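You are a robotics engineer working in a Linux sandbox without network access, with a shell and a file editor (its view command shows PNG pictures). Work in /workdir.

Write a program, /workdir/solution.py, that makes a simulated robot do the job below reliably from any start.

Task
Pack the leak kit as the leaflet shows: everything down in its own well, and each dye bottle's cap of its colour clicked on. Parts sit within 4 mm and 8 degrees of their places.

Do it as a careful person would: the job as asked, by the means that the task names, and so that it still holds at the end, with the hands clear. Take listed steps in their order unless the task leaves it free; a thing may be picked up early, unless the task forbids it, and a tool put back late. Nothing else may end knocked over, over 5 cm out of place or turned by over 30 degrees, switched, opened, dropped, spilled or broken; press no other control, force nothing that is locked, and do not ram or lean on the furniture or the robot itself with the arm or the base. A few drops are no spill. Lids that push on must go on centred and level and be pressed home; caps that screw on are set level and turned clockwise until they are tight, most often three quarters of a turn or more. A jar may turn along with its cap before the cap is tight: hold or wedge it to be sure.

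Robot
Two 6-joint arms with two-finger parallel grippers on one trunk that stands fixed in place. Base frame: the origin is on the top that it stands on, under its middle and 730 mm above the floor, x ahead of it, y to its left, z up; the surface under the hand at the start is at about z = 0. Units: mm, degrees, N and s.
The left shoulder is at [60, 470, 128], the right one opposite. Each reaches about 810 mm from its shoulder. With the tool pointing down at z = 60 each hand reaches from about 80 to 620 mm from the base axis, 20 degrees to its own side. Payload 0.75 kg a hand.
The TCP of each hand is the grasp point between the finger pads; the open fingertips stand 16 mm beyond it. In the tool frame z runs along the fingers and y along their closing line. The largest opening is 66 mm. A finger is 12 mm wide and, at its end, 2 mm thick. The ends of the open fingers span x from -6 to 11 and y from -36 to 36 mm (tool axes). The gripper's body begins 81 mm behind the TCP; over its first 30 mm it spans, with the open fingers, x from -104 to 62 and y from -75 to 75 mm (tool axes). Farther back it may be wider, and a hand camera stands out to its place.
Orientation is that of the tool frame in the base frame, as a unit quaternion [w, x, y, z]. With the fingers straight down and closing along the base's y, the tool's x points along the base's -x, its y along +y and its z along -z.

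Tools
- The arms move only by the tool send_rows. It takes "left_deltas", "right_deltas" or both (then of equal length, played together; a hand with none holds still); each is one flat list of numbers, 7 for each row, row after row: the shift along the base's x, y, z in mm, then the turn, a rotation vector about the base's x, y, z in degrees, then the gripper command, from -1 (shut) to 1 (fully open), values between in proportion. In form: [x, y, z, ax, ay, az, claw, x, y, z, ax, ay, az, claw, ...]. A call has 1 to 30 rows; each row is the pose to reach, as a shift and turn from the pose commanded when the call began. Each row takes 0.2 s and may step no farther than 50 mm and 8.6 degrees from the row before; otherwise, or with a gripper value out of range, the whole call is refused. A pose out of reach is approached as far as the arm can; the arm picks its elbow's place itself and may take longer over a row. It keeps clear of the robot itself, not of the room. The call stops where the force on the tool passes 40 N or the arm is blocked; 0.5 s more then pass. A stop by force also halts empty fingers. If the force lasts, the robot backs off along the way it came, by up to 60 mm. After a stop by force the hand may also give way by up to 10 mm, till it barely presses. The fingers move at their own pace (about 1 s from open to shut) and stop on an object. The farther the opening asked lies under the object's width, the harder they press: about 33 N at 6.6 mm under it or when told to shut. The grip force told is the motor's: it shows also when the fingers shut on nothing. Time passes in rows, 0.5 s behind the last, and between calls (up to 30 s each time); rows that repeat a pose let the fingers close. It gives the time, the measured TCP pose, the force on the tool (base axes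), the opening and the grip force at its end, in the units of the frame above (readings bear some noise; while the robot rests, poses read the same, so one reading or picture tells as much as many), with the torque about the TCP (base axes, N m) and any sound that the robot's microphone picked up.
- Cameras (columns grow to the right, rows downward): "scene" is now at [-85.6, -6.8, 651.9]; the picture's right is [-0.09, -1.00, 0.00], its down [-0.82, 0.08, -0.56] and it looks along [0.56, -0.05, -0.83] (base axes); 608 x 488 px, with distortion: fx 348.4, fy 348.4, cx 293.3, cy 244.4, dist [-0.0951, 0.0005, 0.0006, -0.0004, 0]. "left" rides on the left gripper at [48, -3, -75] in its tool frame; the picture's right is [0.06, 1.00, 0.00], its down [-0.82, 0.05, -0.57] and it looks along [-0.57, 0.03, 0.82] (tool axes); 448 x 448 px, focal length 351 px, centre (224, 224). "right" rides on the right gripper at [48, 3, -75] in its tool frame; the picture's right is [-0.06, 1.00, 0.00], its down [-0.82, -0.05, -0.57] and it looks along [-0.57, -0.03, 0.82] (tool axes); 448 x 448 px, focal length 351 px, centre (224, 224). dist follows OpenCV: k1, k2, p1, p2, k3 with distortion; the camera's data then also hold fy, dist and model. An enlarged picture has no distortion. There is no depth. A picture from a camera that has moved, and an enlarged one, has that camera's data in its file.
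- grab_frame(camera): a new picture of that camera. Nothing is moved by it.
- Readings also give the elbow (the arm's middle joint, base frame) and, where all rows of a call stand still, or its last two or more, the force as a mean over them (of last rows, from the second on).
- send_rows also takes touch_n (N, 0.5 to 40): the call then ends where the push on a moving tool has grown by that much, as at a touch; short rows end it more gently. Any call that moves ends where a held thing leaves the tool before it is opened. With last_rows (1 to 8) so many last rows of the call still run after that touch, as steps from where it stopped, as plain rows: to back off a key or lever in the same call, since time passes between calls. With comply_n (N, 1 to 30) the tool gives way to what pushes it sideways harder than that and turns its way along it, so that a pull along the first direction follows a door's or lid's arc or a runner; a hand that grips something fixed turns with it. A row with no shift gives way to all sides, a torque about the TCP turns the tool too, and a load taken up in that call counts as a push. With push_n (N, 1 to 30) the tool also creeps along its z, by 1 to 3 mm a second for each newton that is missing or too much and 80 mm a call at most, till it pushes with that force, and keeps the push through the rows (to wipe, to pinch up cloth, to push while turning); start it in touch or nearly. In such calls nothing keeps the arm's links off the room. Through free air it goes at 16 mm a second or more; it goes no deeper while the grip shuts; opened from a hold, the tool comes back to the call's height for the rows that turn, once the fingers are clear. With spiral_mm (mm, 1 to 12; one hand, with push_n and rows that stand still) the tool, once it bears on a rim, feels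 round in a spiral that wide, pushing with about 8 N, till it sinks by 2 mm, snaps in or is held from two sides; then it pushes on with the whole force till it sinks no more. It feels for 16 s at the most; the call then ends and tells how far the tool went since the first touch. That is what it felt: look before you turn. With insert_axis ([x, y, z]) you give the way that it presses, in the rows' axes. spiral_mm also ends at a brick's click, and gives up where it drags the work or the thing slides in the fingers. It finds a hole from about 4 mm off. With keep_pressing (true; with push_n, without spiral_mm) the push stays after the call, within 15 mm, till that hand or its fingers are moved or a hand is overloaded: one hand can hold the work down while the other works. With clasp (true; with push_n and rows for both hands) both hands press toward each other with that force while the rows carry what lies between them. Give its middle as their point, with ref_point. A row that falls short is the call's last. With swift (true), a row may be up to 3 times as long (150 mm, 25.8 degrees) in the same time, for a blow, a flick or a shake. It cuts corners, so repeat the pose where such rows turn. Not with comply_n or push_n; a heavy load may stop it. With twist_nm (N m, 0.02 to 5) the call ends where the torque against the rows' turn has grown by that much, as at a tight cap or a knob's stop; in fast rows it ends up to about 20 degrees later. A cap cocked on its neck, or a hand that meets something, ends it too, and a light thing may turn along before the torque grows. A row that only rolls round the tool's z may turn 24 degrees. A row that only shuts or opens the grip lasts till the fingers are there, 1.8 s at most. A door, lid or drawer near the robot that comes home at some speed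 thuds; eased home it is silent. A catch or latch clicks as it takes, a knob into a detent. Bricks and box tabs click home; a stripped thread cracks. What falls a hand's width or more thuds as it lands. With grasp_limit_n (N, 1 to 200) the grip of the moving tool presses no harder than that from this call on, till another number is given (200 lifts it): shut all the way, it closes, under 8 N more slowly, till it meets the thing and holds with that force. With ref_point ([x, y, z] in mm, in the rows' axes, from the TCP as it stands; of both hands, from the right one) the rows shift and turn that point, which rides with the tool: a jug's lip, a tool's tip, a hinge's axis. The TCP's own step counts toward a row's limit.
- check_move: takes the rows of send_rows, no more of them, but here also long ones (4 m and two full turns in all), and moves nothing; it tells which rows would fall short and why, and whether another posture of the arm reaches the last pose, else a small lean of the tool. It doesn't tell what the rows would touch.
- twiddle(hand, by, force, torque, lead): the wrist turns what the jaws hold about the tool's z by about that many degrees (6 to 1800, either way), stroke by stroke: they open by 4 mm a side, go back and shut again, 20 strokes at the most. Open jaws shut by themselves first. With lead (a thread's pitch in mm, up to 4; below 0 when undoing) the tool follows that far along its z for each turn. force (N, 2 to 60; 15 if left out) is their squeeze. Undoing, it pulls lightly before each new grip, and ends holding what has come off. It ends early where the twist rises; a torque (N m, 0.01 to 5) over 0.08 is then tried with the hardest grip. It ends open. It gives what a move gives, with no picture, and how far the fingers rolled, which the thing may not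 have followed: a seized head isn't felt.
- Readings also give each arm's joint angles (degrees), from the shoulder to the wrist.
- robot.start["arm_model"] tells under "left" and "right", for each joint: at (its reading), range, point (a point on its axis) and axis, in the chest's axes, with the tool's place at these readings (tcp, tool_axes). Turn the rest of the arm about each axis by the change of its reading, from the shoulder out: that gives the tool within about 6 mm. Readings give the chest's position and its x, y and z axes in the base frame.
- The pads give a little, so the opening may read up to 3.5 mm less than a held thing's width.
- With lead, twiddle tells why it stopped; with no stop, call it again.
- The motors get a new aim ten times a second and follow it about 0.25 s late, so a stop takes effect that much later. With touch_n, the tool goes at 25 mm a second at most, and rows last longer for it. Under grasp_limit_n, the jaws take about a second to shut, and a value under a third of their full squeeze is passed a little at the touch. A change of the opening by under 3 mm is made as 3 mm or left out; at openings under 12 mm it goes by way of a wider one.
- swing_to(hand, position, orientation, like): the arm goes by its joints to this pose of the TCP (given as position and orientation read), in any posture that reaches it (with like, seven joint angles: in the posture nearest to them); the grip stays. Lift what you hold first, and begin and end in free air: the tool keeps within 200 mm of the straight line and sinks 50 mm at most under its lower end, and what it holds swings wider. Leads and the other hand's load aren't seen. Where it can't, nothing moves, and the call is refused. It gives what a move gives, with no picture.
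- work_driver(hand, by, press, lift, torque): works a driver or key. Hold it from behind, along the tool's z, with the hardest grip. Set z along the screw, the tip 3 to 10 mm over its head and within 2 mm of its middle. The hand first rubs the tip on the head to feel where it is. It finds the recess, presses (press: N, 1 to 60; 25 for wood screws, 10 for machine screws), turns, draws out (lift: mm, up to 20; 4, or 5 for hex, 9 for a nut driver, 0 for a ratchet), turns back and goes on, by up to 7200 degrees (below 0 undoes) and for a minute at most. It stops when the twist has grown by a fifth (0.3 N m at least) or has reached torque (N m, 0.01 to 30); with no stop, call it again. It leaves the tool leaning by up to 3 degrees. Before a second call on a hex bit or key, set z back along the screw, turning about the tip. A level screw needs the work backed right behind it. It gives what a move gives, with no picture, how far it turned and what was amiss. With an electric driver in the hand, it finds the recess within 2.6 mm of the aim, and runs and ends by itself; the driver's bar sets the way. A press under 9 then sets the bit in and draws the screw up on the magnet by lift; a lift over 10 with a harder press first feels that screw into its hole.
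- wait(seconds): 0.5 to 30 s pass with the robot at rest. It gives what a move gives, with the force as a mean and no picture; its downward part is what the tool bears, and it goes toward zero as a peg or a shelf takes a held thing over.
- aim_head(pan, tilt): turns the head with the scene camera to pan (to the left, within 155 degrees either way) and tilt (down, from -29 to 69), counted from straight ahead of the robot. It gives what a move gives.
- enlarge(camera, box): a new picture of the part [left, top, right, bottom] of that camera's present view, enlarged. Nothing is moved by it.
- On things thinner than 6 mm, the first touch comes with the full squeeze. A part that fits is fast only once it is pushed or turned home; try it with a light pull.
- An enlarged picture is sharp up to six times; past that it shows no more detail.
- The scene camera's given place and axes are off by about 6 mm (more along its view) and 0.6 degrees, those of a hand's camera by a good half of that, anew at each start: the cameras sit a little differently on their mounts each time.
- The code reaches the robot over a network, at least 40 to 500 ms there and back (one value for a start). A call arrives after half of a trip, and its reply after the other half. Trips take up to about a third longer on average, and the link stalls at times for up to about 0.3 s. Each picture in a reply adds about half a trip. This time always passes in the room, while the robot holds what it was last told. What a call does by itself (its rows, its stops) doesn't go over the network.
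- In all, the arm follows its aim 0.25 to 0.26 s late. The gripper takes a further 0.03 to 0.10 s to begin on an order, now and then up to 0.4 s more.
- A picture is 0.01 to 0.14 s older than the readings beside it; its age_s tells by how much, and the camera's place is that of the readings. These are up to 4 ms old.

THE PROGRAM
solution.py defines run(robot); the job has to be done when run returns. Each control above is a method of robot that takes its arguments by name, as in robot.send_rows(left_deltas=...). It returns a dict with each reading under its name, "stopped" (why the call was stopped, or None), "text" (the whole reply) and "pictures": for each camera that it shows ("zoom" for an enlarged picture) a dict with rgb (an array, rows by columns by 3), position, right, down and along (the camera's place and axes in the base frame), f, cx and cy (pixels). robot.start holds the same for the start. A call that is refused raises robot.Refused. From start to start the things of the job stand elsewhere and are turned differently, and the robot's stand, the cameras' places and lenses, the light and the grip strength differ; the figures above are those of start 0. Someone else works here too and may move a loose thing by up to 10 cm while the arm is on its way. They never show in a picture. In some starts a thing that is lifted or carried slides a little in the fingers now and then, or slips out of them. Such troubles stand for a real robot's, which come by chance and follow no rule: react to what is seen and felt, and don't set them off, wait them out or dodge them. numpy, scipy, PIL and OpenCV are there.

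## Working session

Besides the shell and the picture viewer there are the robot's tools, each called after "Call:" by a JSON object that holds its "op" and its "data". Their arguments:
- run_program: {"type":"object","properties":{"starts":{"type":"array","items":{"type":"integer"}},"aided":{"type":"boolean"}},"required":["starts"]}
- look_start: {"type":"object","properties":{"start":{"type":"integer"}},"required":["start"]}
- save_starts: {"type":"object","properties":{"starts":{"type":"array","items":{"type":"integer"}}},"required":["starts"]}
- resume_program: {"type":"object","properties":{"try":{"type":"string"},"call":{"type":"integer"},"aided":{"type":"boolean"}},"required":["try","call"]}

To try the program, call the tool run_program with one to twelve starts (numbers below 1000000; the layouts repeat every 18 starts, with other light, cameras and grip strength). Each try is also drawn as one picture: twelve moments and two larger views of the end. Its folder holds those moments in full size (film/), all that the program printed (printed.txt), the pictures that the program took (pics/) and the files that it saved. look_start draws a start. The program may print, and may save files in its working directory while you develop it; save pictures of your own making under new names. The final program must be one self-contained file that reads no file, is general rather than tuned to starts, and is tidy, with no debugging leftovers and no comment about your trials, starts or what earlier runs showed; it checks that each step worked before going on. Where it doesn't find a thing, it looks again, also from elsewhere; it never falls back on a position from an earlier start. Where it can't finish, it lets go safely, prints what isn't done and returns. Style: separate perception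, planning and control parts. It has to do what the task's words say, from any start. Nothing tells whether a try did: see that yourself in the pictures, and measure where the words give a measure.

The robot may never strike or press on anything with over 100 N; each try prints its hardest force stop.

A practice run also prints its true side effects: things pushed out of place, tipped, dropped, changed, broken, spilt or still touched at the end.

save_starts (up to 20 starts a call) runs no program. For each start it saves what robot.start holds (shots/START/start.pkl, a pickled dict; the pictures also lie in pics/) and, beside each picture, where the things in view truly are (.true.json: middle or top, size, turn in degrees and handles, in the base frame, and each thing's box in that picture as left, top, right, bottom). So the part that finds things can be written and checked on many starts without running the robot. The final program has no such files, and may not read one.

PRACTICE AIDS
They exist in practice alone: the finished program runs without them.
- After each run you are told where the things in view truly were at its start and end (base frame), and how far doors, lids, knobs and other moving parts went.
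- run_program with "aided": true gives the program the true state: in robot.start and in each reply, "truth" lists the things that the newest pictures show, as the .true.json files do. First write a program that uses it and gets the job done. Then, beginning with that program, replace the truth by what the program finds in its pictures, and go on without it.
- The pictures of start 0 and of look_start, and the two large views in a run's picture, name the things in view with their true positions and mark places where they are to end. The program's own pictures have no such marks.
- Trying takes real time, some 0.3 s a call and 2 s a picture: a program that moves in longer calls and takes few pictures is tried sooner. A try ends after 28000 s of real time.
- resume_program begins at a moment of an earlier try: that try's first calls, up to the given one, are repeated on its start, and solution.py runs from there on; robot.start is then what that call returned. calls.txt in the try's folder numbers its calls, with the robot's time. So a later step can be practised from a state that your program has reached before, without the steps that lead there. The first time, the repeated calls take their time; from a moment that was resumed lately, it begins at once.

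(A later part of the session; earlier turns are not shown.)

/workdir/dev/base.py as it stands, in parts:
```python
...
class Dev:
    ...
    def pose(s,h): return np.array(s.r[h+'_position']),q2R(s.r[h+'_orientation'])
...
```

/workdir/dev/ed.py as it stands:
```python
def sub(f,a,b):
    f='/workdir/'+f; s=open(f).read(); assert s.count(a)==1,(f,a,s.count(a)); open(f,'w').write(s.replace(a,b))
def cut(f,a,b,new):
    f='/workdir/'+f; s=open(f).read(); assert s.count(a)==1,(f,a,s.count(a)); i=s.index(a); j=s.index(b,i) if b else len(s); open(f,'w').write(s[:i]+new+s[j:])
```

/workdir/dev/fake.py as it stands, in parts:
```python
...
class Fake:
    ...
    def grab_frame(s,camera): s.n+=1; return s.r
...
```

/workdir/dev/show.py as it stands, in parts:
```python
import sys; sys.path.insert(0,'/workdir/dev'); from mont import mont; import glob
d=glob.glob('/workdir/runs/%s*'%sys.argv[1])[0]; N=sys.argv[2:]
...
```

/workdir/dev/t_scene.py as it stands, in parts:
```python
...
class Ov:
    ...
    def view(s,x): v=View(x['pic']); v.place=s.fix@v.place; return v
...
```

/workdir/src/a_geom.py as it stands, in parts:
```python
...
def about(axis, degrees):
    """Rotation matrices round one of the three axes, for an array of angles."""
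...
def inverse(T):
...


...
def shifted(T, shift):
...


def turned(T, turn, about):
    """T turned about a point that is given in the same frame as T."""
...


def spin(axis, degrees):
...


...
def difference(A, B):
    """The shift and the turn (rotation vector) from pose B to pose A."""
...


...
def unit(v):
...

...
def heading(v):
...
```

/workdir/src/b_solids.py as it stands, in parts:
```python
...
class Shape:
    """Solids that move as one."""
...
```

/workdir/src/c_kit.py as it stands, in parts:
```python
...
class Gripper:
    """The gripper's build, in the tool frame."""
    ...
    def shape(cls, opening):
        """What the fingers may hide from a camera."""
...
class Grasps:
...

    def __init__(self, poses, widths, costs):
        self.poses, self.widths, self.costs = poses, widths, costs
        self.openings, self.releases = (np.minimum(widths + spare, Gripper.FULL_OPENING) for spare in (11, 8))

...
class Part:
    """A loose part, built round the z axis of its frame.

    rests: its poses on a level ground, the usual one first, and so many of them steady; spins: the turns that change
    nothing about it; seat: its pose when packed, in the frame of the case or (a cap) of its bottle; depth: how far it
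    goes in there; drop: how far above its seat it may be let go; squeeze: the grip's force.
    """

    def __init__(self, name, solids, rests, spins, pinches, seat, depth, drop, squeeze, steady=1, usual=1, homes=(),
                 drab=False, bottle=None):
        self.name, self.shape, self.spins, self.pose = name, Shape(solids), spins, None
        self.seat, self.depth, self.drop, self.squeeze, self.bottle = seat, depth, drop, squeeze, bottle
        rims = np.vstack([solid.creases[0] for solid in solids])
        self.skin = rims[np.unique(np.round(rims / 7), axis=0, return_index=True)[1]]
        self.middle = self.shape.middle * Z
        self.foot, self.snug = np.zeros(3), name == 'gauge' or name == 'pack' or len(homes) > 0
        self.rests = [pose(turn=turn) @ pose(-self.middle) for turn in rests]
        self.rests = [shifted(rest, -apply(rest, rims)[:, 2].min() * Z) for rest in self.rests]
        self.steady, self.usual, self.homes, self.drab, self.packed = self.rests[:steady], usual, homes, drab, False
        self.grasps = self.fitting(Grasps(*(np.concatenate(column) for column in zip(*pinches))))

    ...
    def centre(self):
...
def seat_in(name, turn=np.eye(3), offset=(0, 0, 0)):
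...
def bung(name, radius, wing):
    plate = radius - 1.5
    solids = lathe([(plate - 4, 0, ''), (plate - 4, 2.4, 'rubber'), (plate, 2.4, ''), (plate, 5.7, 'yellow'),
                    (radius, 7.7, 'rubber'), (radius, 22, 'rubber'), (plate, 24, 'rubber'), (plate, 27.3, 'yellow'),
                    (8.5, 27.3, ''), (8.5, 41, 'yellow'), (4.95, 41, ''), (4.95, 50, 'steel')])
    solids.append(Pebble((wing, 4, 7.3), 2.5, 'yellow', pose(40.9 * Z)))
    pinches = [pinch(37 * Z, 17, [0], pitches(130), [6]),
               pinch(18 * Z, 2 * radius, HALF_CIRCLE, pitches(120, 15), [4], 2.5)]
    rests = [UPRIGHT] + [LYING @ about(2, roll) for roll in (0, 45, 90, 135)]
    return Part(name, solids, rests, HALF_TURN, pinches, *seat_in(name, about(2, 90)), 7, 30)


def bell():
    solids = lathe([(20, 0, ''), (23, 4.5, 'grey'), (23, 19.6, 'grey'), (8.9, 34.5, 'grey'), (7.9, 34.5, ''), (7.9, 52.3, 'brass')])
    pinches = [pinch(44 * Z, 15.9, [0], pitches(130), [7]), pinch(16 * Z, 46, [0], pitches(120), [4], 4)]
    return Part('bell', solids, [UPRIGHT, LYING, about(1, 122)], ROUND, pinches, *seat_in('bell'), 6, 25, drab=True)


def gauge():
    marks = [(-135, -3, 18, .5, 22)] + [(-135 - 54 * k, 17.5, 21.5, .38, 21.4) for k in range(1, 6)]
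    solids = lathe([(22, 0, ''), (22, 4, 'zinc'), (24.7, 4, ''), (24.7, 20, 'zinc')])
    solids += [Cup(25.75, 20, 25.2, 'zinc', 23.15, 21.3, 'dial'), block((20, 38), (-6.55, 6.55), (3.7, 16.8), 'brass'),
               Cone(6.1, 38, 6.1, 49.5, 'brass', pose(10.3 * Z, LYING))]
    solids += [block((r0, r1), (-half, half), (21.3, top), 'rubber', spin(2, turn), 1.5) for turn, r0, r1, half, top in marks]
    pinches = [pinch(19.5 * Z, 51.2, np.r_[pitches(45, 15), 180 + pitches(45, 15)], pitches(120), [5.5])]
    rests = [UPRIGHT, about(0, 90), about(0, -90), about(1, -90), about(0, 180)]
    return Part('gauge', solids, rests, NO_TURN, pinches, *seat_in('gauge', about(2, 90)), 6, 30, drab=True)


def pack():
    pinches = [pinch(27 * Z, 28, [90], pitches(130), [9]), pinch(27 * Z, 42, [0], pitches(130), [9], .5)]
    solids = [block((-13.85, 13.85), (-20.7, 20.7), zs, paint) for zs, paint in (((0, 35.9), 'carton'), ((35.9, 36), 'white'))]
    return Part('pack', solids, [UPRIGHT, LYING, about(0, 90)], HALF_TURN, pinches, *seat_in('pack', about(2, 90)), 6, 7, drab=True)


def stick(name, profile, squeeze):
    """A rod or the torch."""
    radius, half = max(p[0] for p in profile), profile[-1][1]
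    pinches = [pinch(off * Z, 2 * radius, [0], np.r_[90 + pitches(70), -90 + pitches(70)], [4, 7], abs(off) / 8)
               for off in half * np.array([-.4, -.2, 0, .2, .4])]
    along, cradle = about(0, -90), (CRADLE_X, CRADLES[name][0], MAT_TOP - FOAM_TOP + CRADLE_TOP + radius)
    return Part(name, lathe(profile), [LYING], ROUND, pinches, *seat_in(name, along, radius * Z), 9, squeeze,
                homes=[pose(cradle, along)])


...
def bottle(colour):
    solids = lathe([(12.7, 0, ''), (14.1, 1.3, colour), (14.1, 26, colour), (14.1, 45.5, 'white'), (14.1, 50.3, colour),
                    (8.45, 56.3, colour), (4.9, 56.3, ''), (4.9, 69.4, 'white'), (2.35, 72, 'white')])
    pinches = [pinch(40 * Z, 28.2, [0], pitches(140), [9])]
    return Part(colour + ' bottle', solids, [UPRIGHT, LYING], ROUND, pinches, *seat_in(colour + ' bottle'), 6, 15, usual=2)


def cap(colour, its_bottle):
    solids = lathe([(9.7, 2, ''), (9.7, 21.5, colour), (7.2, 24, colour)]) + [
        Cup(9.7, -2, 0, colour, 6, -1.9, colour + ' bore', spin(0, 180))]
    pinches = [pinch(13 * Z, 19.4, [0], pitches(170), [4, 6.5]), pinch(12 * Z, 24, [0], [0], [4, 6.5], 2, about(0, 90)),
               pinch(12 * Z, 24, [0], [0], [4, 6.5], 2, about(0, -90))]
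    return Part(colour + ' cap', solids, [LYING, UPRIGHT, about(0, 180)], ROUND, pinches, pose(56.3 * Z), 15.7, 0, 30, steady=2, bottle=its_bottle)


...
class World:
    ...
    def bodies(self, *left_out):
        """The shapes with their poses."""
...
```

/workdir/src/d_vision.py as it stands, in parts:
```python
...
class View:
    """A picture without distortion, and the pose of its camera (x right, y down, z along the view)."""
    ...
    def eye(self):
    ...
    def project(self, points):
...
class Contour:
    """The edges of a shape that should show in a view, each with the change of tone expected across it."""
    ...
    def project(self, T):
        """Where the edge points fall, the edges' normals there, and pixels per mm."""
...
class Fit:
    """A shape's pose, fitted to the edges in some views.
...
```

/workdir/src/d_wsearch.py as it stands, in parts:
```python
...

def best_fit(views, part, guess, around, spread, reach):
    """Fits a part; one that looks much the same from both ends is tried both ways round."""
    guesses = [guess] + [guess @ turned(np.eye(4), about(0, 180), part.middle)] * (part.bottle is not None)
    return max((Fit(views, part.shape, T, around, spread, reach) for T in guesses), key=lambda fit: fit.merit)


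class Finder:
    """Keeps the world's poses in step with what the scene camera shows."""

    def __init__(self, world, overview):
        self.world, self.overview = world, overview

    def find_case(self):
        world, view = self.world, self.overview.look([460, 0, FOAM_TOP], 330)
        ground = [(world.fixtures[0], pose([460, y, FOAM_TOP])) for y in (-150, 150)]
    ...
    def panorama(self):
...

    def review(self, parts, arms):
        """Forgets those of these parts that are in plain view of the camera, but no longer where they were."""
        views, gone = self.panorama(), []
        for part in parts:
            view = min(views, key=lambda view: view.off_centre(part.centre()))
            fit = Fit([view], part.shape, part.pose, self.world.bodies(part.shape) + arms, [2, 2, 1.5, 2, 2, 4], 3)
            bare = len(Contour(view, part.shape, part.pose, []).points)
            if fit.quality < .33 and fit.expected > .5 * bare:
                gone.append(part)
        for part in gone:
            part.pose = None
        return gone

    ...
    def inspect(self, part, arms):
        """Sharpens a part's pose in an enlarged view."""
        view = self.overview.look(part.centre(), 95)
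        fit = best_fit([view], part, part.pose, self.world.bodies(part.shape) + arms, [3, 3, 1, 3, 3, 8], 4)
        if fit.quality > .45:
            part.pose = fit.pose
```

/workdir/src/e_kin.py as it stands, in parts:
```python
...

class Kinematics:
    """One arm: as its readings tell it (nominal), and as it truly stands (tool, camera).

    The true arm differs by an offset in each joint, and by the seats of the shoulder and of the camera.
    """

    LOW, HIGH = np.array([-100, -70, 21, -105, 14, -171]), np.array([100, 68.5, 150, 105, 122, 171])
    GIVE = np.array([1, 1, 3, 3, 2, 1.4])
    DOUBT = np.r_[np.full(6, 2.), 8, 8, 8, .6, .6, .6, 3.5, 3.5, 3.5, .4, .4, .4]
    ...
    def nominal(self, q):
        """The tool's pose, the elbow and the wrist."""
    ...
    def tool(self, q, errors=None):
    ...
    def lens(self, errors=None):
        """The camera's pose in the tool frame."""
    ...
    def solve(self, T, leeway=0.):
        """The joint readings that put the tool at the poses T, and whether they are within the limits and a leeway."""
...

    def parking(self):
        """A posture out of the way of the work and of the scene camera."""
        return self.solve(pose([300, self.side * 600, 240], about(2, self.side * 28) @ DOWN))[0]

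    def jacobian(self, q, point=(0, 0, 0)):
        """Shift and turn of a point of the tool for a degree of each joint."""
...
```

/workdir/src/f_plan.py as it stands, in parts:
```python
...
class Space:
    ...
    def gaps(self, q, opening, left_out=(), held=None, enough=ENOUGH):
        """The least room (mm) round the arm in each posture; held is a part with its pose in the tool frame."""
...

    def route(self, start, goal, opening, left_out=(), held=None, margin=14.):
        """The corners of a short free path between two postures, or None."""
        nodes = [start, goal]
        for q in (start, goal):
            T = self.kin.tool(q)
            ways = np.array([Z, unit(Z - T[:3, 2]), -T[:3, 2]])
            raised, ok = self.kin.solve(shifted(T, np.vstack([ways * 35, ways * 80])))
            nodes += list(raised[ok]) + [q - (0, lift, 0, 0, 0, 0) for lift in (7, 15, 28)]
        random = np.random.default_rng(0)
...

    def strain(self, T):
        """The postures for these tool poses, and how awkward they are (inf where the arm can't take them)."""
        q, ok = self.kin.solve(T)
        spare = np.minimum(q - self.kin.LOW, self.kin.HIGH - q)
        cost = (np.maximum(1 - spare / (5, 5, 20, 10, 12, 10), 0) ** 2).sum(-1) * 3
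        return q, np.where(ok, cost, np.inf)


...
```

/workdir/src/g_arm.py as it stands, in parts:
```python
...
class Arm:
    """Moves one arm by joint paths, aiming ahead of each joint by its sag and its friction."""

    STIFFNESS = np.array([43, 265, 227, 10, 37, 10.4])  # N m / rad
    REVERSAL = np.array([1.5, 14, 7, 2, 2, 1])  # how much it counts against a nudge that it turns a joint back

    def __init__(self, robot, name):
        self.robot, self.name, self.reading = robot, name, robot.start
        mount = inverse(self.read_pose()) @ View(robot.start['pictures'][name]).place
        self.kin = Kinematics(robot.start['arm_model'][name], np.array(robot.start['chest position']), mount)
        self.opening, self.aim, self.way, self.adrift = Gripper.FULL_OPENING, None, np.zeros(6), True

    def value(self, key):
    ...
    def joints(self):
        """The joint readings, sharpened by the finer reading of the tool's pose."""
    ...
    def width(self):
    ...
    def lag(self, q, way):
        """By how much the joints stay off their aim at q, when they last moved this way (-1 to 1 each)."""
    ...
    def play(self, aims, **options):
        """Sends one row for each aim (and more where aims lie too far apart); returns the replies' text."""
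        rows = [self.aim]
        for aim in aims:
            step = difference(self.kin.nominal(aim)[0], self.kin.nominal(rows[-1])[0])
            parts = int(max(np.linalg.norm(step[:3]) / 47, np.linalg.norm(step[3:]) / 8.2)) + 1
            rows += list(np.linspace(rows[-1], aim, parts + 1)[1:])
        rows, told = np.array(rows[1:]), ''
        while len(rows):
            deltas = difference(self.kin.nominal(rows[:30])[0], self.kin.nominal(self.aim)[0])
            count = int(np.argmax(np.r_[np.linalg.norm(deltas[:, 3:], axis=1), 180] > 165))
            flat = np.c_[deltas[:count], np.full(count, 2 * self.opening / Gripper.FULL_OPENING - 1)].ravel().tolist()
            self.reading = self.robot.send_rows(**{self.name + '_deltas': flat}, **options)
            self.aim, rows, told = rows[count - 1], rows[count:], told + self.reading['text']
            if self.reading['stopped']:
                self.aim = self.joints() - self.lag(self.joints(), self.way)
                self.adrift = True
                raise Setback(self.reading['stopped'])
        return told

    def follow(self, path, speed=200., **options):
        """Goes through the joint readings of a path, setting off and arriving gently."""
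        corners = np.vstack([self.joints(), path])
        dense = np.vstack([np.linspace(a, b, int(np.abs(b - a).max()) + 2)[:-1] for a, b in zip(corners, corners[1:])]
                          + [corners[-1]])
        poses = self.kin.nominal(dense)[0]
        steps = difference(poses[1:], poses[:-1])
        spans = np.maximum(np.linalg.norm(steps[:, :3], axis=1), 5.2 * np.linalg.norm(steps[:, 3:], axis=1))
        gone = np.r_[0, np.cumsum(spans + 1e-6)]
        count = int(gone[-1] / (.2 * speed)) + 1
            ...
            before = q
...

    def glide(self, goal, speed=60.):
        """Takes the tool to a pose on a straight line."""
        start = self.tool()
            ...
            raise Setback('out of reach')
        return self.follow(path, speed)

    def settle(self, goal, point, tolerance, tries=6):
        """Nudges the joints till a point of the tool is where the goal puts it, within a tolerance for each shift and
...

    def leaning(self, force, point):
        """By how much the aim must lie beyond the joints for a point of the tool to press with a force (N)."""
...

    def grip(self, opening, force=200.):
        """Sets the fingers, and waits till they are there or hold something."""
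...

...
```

```bash
cd /workdir/dev; cat > /workdir/tmp/e1.py <<'EOF'
import sys; sys.path.insert(0,'/workdir/dev')
from ed import *
# ---- kit
sub('src/c_kit.py',"""    goes in there; drop: how far above its seat it may be let go; squeeze: the grip's force.""",
"""    goes in there; play: how far off it still goes in; drop: how far above its seat it may be let go; squeeze: the
    grip's force.""")
sub('src/c_kit.py',"seat, depth, drop, squeeze, steady=1, usual=1, homes=(),\n                 drab=False, bottle=None):","seat, depth, play, drop, squeeze, steady=1, usual=1,\n                 homes=(), drab=False, winged=False, bottle=None):")
sub('src/c_kit.py',"self.seat, self.depth, self.drop, self.squeeze, self.bottle = seat, depth, drop, squeeze, bottle","self.seat, self.depth, self.play, self.drop, self.squeeze = seat, depth, play, drop, squeeze\n        self.winged, self.bottle = winged, bottle")
sub('src/c_kit.py',"        self.foot, self.snug = np.zeros(3), name == 'gauge' or name == 'pack' or len(homes) > 0\n","")
sub('src/c_kit.py',"*seat_in(name, about(2, 90)), 7, 30)","*seat_in(name, about(2, 90)), 2.3, 7, 14, winged=True)")
sub('src/c_kit.py',"*seat_in('bell'), 6, 25","*seat_in('bell'), 2.3, 6, 25")
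sub('src/c_kit.py',"about(2, 90)), 6, 30, drab","about(2, 90)), 1.5, 6, 30, drab")
sub('src/c_kit.py',"about(2, 90)), 6, 7, drab","about(2, 90)), 1, 6, 7, drab")
sub('src/c_kit.py',"radius * Z), 9, squeeze,","radius * Z), 1.2, 9, squeeze,")
sub('src/c_kit.py',"' bottle'), 6, 15, usual","' bottle'), 1.8, 6, 15, usual")
sub('src/c_kit.py',"15.7, 0, 30, steady","15.7, 1.8, 0, 30, steady")
# ---- search
cut('src/d_wsearch.py',"def best_fit(","class Finder",'''def wing_pose(view, part, T, around):
    """A bung's pose, turned about its axis to where the outline of its wing agrees best with the view."""
    wing, around = Shape(part.shape.solids[-1:]), around + [(Shape(part.shape.solids[:-1]), T)]

    def agreement(turn):
        contour = Contour(view, wing, turn, around)
        if not len(contour.points):
            return 0
        pixels, normals, scale = contour.project(turn)
        strength = contour.strength(pixels, normals, np.array([-.7, 0, .7]) * np.median(scale)).max(1)
        return (np.minimum(strength, 1).sum() + 1.5) / (len(strength) + 10)

    return max(T @ spin(2, np.arange(0, 180, 4)), key=agreement)


def best_fit(view, part, guess, around, spread, reach):
    """Fits a part; a cap, much the same from both ends, is tried both ways round, and a bung's wing at all angles."""
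    guesses = [guess] + [guess @ turned(np.eye(4), about(0, 180), part.middle)] * (part.bottle is not None)
    fits = [Fit([view], part.shape, T, around, spread, reach) for T in guesses]
    if part.winged and reach > 3:
        fits.append(Fit([view], part.shape, wing_pose(view, part, fits[0].pose, around), around, spread, 2))
    return max(fits, key=lambda fit: fit.merit)


''')
sub('src/d_wsearch.py',"best_fit([view], part, part.pose","best_fit(view, part, part.pose")
sub('src/d_wsearch.py',"""        views, gone = self.panorama(), []
""","""        views, gone = self.panorama(), []
        self.follow_case(views[1], arms)
""")
sub('src/d_wsearch.py',"    def review(self",'''    def follow_case(self, view, arms):
        """If the case has been shoved, moves it in the world, and with it the mat and all that lies on them."""
        world = self.world
        fit = Fit([view], world.case_shape, world.case, world.bodies(world.case_shape) + arms, [6, 6, .1, .05, .05, 2], 10)
        shove = difference(fit.pose, world.case)
        if fit.quality > .6 and fit.count > 150 and np.abs(shove * (1, 1, 0, 0, 0, 3)).max() > 1.2:
            moved = pose(world.case[:3, 3] + shove[:3] * (1, 1, 0), about(2, heading(fit.pose[:3, 0])))
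            for part in world.parts:
                if part.pose is not None and world.level(part.centre()[:2]) > 0:
                    part.pose = moved @ inverse(world.case) @ part.pose
            world.case = moved

    def review(self''')
# ---- kin
sub('src/e_kin.py',"    def parking(self):",'''    def heaved(self, q, rise, point=(0, 0, 0)):
        """The postures after the shoulder alone has raised a point of the tool."""
        out = np.linalg.norm((self.tool(q) @ pose(point))[..., :2, 3] - self.shoulder[:2], axis=-1)
        return q - np.multiply.outer(np.degrees(rise / out), SHOULDER)

    def parking(self):''')
sub('src/e_kin.py',"class Kinematics:","SHOULDER = np.eye(6)[1]\n\n\nclass Kinematics:")
# ---- route
cut('src/f_plan.py',"    def route(self","    def strain(",'''    def exits(self, q):
        """Postures above and behind a posture."""
        T = self.kin.tool(q)
        ways = np.array([Z, unit(Z - T[:3, 2]), -T[:3, 2]])
        raised, ok = self.kin.solve(shifted(T, np.vstack([ways * 35, ways * 75])))
        return np.vstack([raised[ok], q - np.outer([3, 7, 15, 28], SHOULDER)])

    def route(self, start, goal, opening, left_out=(), held=None, roomy=35.):
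        """Postures along a short path that keeps well clear of everything, with the room at each; or None."""
        random, exits = np.random.default_rng(0), [self.exits(start), self.exits(goal)]
        between = start + (goal - start) * random.uniform(-.1, 1.1, (30, 6)) + random.normal(size=(30, 6)) * (8, 6, 10, 10, 12, 0)
        between = np.clip(between - np.outer(random.uniform(5, 35, 30), SHOULDER), self.kin.LOW, self.kin.HIGH)
        nodes = np.vstack([start, goal, *exits, between])
        owner = np.repeat([1, 0, 0, 1, 2], [1, 1, len(exits[0]), len(exits[1]), len(between)])

        def toll(room):
            return 1 + ((roomy - room) / 8) ** 2 + np.exp(np.minimum((5 - room) / 1.5, 12))

        rooms = self.gaps(nodes, opening, left_out, held, roomy)
        lengths = np.linalg.norm((nodes[:, None] - nodes) * (8, 8, 6, 3, 3, 2), axis=-1)
        costs = 25 + lengths + np.minimum(lengths, 40) * (toll(rooms)[:, None] + toll(rooms) - 2) / 4
        for end in (0, 1):
            costs[end, owner != end] = costs[owner != end, end] = 0
        legs = {}
        for _ in range(300):
            before, path = dijkstra(costs, indices=0, return_predecessors=True)[1], [1]
            while path[0] != 0:
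                path.insert(0, before[path[0]])
            unknown = [leg for leg in zip(path, path[1:]) if leg not in legs]
            if not unknown:
                postures, room = (np.concatenate(column) for column in zip(*(legs[leg] for leg in zip(path, path[1:]))))
                return (postures, room) if room.min() > min(3, rooms[:2].min() - 2) else None
            for a, b in unknown:
                q = np.linspace(nodes[a], nodes[b], int(lengths[a, b] / 14) + 3)[1:]
                legs[a, b] = q, self.gaps(q, opening, left_out, held, roomy)
                costs[a, b] = 25 + lengths[a, b] * toll(legs[a, b][1]).mean()
            costs *= 1 + .01 * (len(legs) > 25) * np.array([[(a, b) not in legs for b in range(len(nodes))] for a in range(len(nodes))])
        return None

    def widest(self, postures, least, left_out):
        """The opening, of least or some more, that still leaves the fingers room in all these postures."""
        for opening in np.minimum(least + np.array([10, 7, 4]), Gripper.FULL_OPENING):
            if self.gaps(postures, opening, left_out).min() > min(3, self.gaps(postures, least, left_out).min() - .3):
                return opening
        return least

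''')
# ---- arm
cut('src/g_arm.py',"    REVERSAL =","\n\n    def __init__","""    JUMP = np.array([.12, .25, .6, .25, .5, .3])  # a joint that breaks loose goes at least so far
    SCATTER = np.array([.06, .12, .2, .1, .17, .13])  # and it comes to rest about so far from where it should
    TEAMS = np.insert((np.arange(32)[:, None] >> np.arange(5)) & 1, 1, 1, 1)  # the shoulder with any of the other joints""")
sub('src/g_arm.py',"""                self.aim = self.joints() - self.lag(self.joints(), self.way)
                self.adrift = True
""","""                self.aim, self.way, self.adrift = self.joints(), np.zeros(6), True
""")
cut('src/g_arm.py',"    def follow(","    def glide(",'''    def follow(self, path, speed):
        """Goes through the joint readings of a path at a speed, or at one for each, setting off and arriving gently."""
        corners = np.vstack([self.joints(), path])
        marks = np.arange(len(corners))
        shares = np.linspace(0, len(path), 200)
        dense = np.array([np.interp(shares, marks, joint) for joint in corners.T]).T
        poses = self.kin.nominal(dense)[0]
        steps = difference(poses[1:], poses[:-1])
        spans = np.r_[0, np.maximum(np.linalg.norm(steps[:, :3], axis=1), 5.2 * np.linalg.norm(steps[:, 3:], axis=1)) + 1e-6]
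        gone, limit = np.cumsum(spans), np.interp(shares, marks[1:], np.broadcast_to(speed, len(path)))
        limit[[0, -1]] = 25
        clock = np.cumsum(spans / (limit + 4 * np.abs(gone[:, None] - gone)).min(1))
        ticks = np.linspace(0, clock[-1], int(clock[-1] / .2) + 2)[1:]
        aims, before = [], corners[0]
        for q in np.array([np.interp(ticks, clock, joint) for joint in dense.T]).T:
            self.way = np.clip(self.way + (q - before) / .08, -1, 1)
            aims.append(q - self.lag(q, self.way))
            before = q
        self.play(aims + aims[-1:])

''')
sub('src/g_arm.py',"        return self.follow(path, speed)\n","        self.follow(path, speed)\n")
cut('src/g_arm.py',"    def settle(","    def leaning(",'''    def nudge(self, step, ahead=0., rows=1):
        """Turns those joints whose step isn't zero, and leaves the others stuck where they are."""
        q, moving = self.joints(), step != 0
        self.way = np.where(moving, np.sign(step), self.way)
        return [np.where(moving, q + share * step + ahead - self.lag(q, self.way), self.aim)
                for share in np.r_[np.arange(1, rows + 1) / rows, 1]]

    def heave(self, rise):
        """Raises or lowers the tool by the shoulder alone, which never lets it swerve."""
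        q = self.joints()
        self.play(self.nudge(self.kin.heaved(q, rise) - q, rows=int(abs(rise) / 7) + 1))

    def height(self, goal, point):
        """How far a point of the tool is above where the goal puts it."""
        return ((self.tool() - goal) @ pose(point))[2, 3]

    def correction(self, goal, point, tolerance):
        """The joints' step that brings a point of the tool to where the goal puts it, and what the shoulder alone would
        miss that by. A joint takes no part where its scatter would cost more than it gains, by the tolerance of each
        shift and turn."""
        q = self.joints()
        landed = self.kin.heaved(q, -self.height(goal, point), point)
        miss = difference(goal @ pose(point), self.kin.tool(landed) @ pose(point))
        slope = self.kin.jacobian(landed, point) / tolerance[:, None]
        teams = slope * self.TEAMS[:, None]
        across = np.swapaxes(teams, 1, 2)
        steps = np.linalg.solve(across @ teams + np.eye(6) / 2.5 ** 2, (across @ (miss / tolerance))[..., None])[..., 0]
        level = slope - np.outer(slope[:, 1], slope[2] / slope[2, 1])
        costs = ((miss / tolerance - steps @ slope.T) ** 2).sum(1) + self.TEAMS @ (.5 * ((level * self.SCATTER) ** 2).sum(0) + .5)
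        return landed - q + steps[costs.argmin()], miss

    def line_up(self, goal, point, tolerance, tries=7):
        """Sets the other joints, in free air above the goal, so that the shoulder alone can lower the tool onto it."""
        ahead = np.zeros(6)
        for _ in range(tries):
            step = self.correction(goal, point, tolerance)[0] * (1 - SHOULDER)
            if not step.any():
                break
            q, rises = self.joints(), self.kin.jacobian(self.joints(), point)[2]
            sink = self.height(goal, point) + np.minimum(step * rises, 0).sum()
            if sink < 4.5:
                self.heave(9 - sink)
                continue
            short = (step != 0) & (np.abs(step) < self.JUMP)
            run_up = np.where(short, step + 1.4 * self.JUMP * np.where(np.abs(rises) > 1, np.sign(rises), -np.sign(step)), step)
            aims = self.nudge(run_up, ahead)
            if short.any():
                self.way = np.where(short, np.sign(step - run_up), self.way)
                aims += [np.where(short, q + step + ahead - self.lag(q, self.way), aims[-1])] * 2
            self.play(aims)
            ahead = np.clip(ahead + .5 * (q + step - self.joints()) * (step != 0), -.3, .3)
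        return self.correction(goal, point, tolerance)[1]

    def lower(self, goal, point, tolerance=None, slack=.8):
        """Lowers a point of the tool to the height that the goal gives it, never pressing hard; tells how far above it
        stays. With a tolerance, other joints help the shoulder to keep it on course."""
        for ahead in (0, .15, .3):
            height, q = self.height(goal, point), self.joints()
            if height < slack:
                break
            step = self.kin.heaved(q, -height, point) - q
            if tolerance is not None and not ahead:
                step = self.correction(goal, point, tolerance)[0]
            self.play(self.nudge(step, ahead * SHOULDER, int(height / 4) + 1))
        return self.height(goal, point)

''')
cut('src/g_arm.py',"    def grip(",None,'''    def relax(self):
        """Aims each joint at the middle of its friction, so that the tool presses on nothing and stays where it is."""
        q, self.way = self.joints(), np.zeros(6)
        self.play([q - self.lag(q, self.way)])

    def grip(self, opening, force=200.):
        """Sets the fingers, and waits till they are there or hold something."""
        rows = 1 + int(abs(opening - self.width()) / 33)
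        self.opening = opening
        self.play([self.aim] * rows, grasp_limit_n=float(force))

    def look(self):
        """A view from the hand's camera, placed by the calibration."""
        self.reading = self.robot.grab_frame(camera=self.name)
        return View(self.reading['pictures'][self.name], self.tool() @ self.kin.lens())
''')
EOF
python3 /workdir/tmp/e1.py; grep -n "keys\|grab_frame" /workdir/dev/base.py | head; head -c 1500 /workdir/runs/013_start7/calls.txt; grep -n "" /workdir/runs/013_start10/log.txt | sed -n 30,75p | cut -c1-170
```

```text
78:        r=s.robot.grab_frame(camera=cam) if box is None else s.robot.enlarge(camera=cam,box=box)
1 1.0 s swing_to
2 3.7 s send_rows
3 4.7 s swing_to
4 9.5 s send_rows
5 10.8 s aim_head
6 11.1 s grab_frame
7 11.5 s enlarge
8 12.3 s enlarge
9 13.0 s enlarge
10 13.4 s enlarge
11 13.9 s enlarge
12 19.1 s enlarge
13 19.6 s enlarge
14 20.0 s enlarge
15 20.5 s enlarge
16 20.9 s enlarge
17 21.4 s enlarge
18 21.8 s enlarge
19 22.3 s enlarge
20 22.8 s enlarge
21 23.2 s enlarge
22 23.7 s enlarge
23 24.1 s enlarge
24 24.6 s enlarge
25 25.0 s enlarge
26 25.4 s enlarge
27 25.9 s enlarge
28 29.3 s send_rows
29 30.3 s send_rows
30 30.5 s grab_frame
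31 35.0 s send_rows
32 36.0 s send_rows
33 36.2 s grab_frame
34 41.5 s send_rows
35 45.3 s send_rows
36 46.3 s send_rows
37 46.5 s grab_frame
38 50.2 s send_rows
39 51.2 s send_rows
40 51.4 s grab_frame
41 56.7 s send_rows
42 61.0 s send_rows
43 62.0 s send_rows
44 62.3 s grab_frame
45 64.7 s send_rows
46 65.6 s send_rows
47 65.9 s grab_frame
48 68.1 s send_rows
49 69.1 s send_rows
50 69.3 s grab_frame
51 73.5 s send_rows
52 78.7 s send_rows
53 79.9 s send_rows
54 80.9 s send_rows
55 81.2 s grab_frame
56 86.8 s send_rows
57 87.8 s send_rows
58 88.8 s send_rows
59 89.0 s grab_frame
60 92.1 s send_rows
61 93.0 s send_rows
62 93.3 s grab_frame
63 98.6 s send_rows
64 100.8 s send_rows
65 101.8 s send_rows
66 102.1 s grab_frame
67 104.9 s send_rows
68 105.8 s send_rows
69 106.1 s grab_frame
70 111.1 s send_rows
71 112.1 s send_rows
72 112.4 s grab_frame
73 116.4 s send_rows
74 117.3 s send_rows
75 117.6 s grab_frame
76 118.1 s enlarge
77 118.5 s e30:  95 #69    case d28 q0.86/459 [-0.   0.2 -0.4  0.   0.1  0. ]
31:  98 #72    case d29 q0.92/643 [-0.   0.2 -0.1  0.1 -0.  -0. ]
32: 102 #75    case d30 q0.88/678 [-0.3 -0.3 -0.1 -0.   0.  -0.1]
33: 102 #75 calibrated right 7 [ -1.4   0.2  -0.1   4.6  -2.4   1.3 -16.2  -1.    2.7   0.2  -0.1  -0.1   1.5  -0.4   1.1  -0.2  -0.2  -0.1]
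34: 106 #79 TAKE widest bung left [546.9 170.5  36.7] tilt 53 w 16.90 q [ 38.6  27.8 102.3 -93.2  17.2 106.8]
35: 111 #81    fit widest bung d31 q0.66/299 [ 0.  -0.7  1.8 -0.8  0.8  3. ]
36: 111 #81    fit widest bung d32 q0.70/289 [-1.3 -0.6  2.5 -1.   1.  -4.5]
37: 113 #83    fit widest bung d33 q0.71/263 [-1.1 -0.1 -0.  -0.2  0.1  1.3]
38: 117 #88    settle [ 1.3 -0.6 -1. ] -> [-1.2  0.1 -1.2  0.3  0.5 -0.2] 4
39: 118 #89    grip 0.00 -> 10.70 30.10
40: 121 #92    held d34 q0.11/247 [-1.  -0.1  0.4  0.  -1.8 -0.1] w 10.30
41: 121 #92    held d35 q0.21/249 [-1.6 -0.1  2.4  4.  -2.9 -9.1] w 10.30
42: 121 #92 SETBACK the part is not seen in the fingers
43: 122 #93    grip 20.80 -> 21.40 0.00
44: 129 #101 FOUND [('widest bung', [551.0, 174.0, 37.0])] missing [] 1.60
45: 129 #102    fit widest bung d36 q0.85/311 [-0.4 -0.2 -0.2  1.  -2.5  0.1]
46: 129 #102 TAKE widest bung left [550.7 173.9  36.7] tilt 52 w 16.90 q [ 37.9  27.9 102.  -92.8  16.5 105.7]
47: 136 #104    fit widest bung d37 q0.67/297 [-0.9 -0.7  2.1 -0.9  0.8 -0.2]
48: 136 #104    fit widest bung d38 q0.67/308 [-1.7 -0.5  2.5 -1.3  0.9  3. ]
49: 137 #106    fit widest bung d39 q0.73/259 [-1.2  0.3  0.2 -0.   0.1  1.4]
50: 142 #110    settle [ 0.9 -0.2 -1.3] -> [-0.2 -0.1  0.   0.3  0.1 -0.3] 3
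51: 142 #111    grip 0.00 -> 11.00 31.00
52: 145 #114    held d40 q0.13/248 [-2.   0.   0.2 -0.  -2.   0. ] w 10.60
53: 145 #114    held d41 q0.16/247 [-2.5 -0.3 -2.3  5.4 -6.7 -7.1] w 10.60
54: 145 #114 SETBACK the part is not seen in the fingers
55: 146 #115    grip 21.10 -> 21.50 0.00
56: 153 #123 FOUND [('widest bung', [550.0, 173.0, 37.0])] missing [] 1.53
57: 153 #124    fit widest bung d42 q0.79/324 [-0.4 -0.1 -0.2  0.9 -2.7 -0.4]
58: 153 #124 TAKE widest bung left [550.1 173.2  36.9] tilt 53 w 16.90 q [ 46.8  37.8  83.7 -67.4  51.7 107.6]
59: 159 #126    fit widest bung d43 q0.68/285 [-1.5  0.5  1.7 -0.2  1.  -1.3]
60: 159 #126    fit widest bung d44 q0.73/283 [ -2.    0.2   2.    0.4   1.3 -10.4]
61: 161 #128    fit widest bung d45 q0.67/268 [-0.6 -0.3  0.2 -0.6 -0.  -2.1]
62: 161 #128    fit widest bung d46 q0.67/267 [-0.6 -0.3  0.3 -0.7 -0.  -1.3]
63: 164 #131    settle [ 2.1  1.9 -1.1] -> [-0.2  0.2 -0.   0.2 -0.1  0.1] 2
64: 165 #132    grip 0.00 -> 11.20 30.50
65: 168 #135    held d47 q0.13/252 [-2.4 -0.   0.4  0.1 -1.6 -0.2] w 10.40
66: 168 #135    held d48 q0.20/248 [-2.7 -0.2 -2.4  3.3 -6.2 -7.2] w 10.40
67: 168 #135 SETBACK the part is not seen in the fingers
68: 169 #136    grip 20.90 -> 21.40 0.00
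69: 176 #144 FOUND [('widest bung', [549.0, 173.0, 37.0])] missing [] 1.55
70: 176 #145    fit widest bung d49 q0.79/321 [-0.2 -0.1 -0.1  1.  -2.7  0. ]
71: 176 #145 TAKE widest bung left [549.1 172.8  36.8] tilt 53 w 16.90 q [ 47.2  38.5  82.3 -66.4  53.7 107.8]
72: 182 #147    fit widest bung d50 q0.66/296 [-1.4  0.9  1.8 -0.2  0.9  0.5]
73: 182 #147    fit widest bung d51 q0.69/289 [-2.   0.7  2.   0.1  1.2 -7.4]
74: 184 #149    fit widest bung d52 q0.65/285 [-0.7 -0.7  0.5 -0.3 -0.  -0.6]
75: 184 #149    fit widest bung d53 q0.66/291 [-0.7 -0.7  0.5 -0.3  0.1 -3. ]
```

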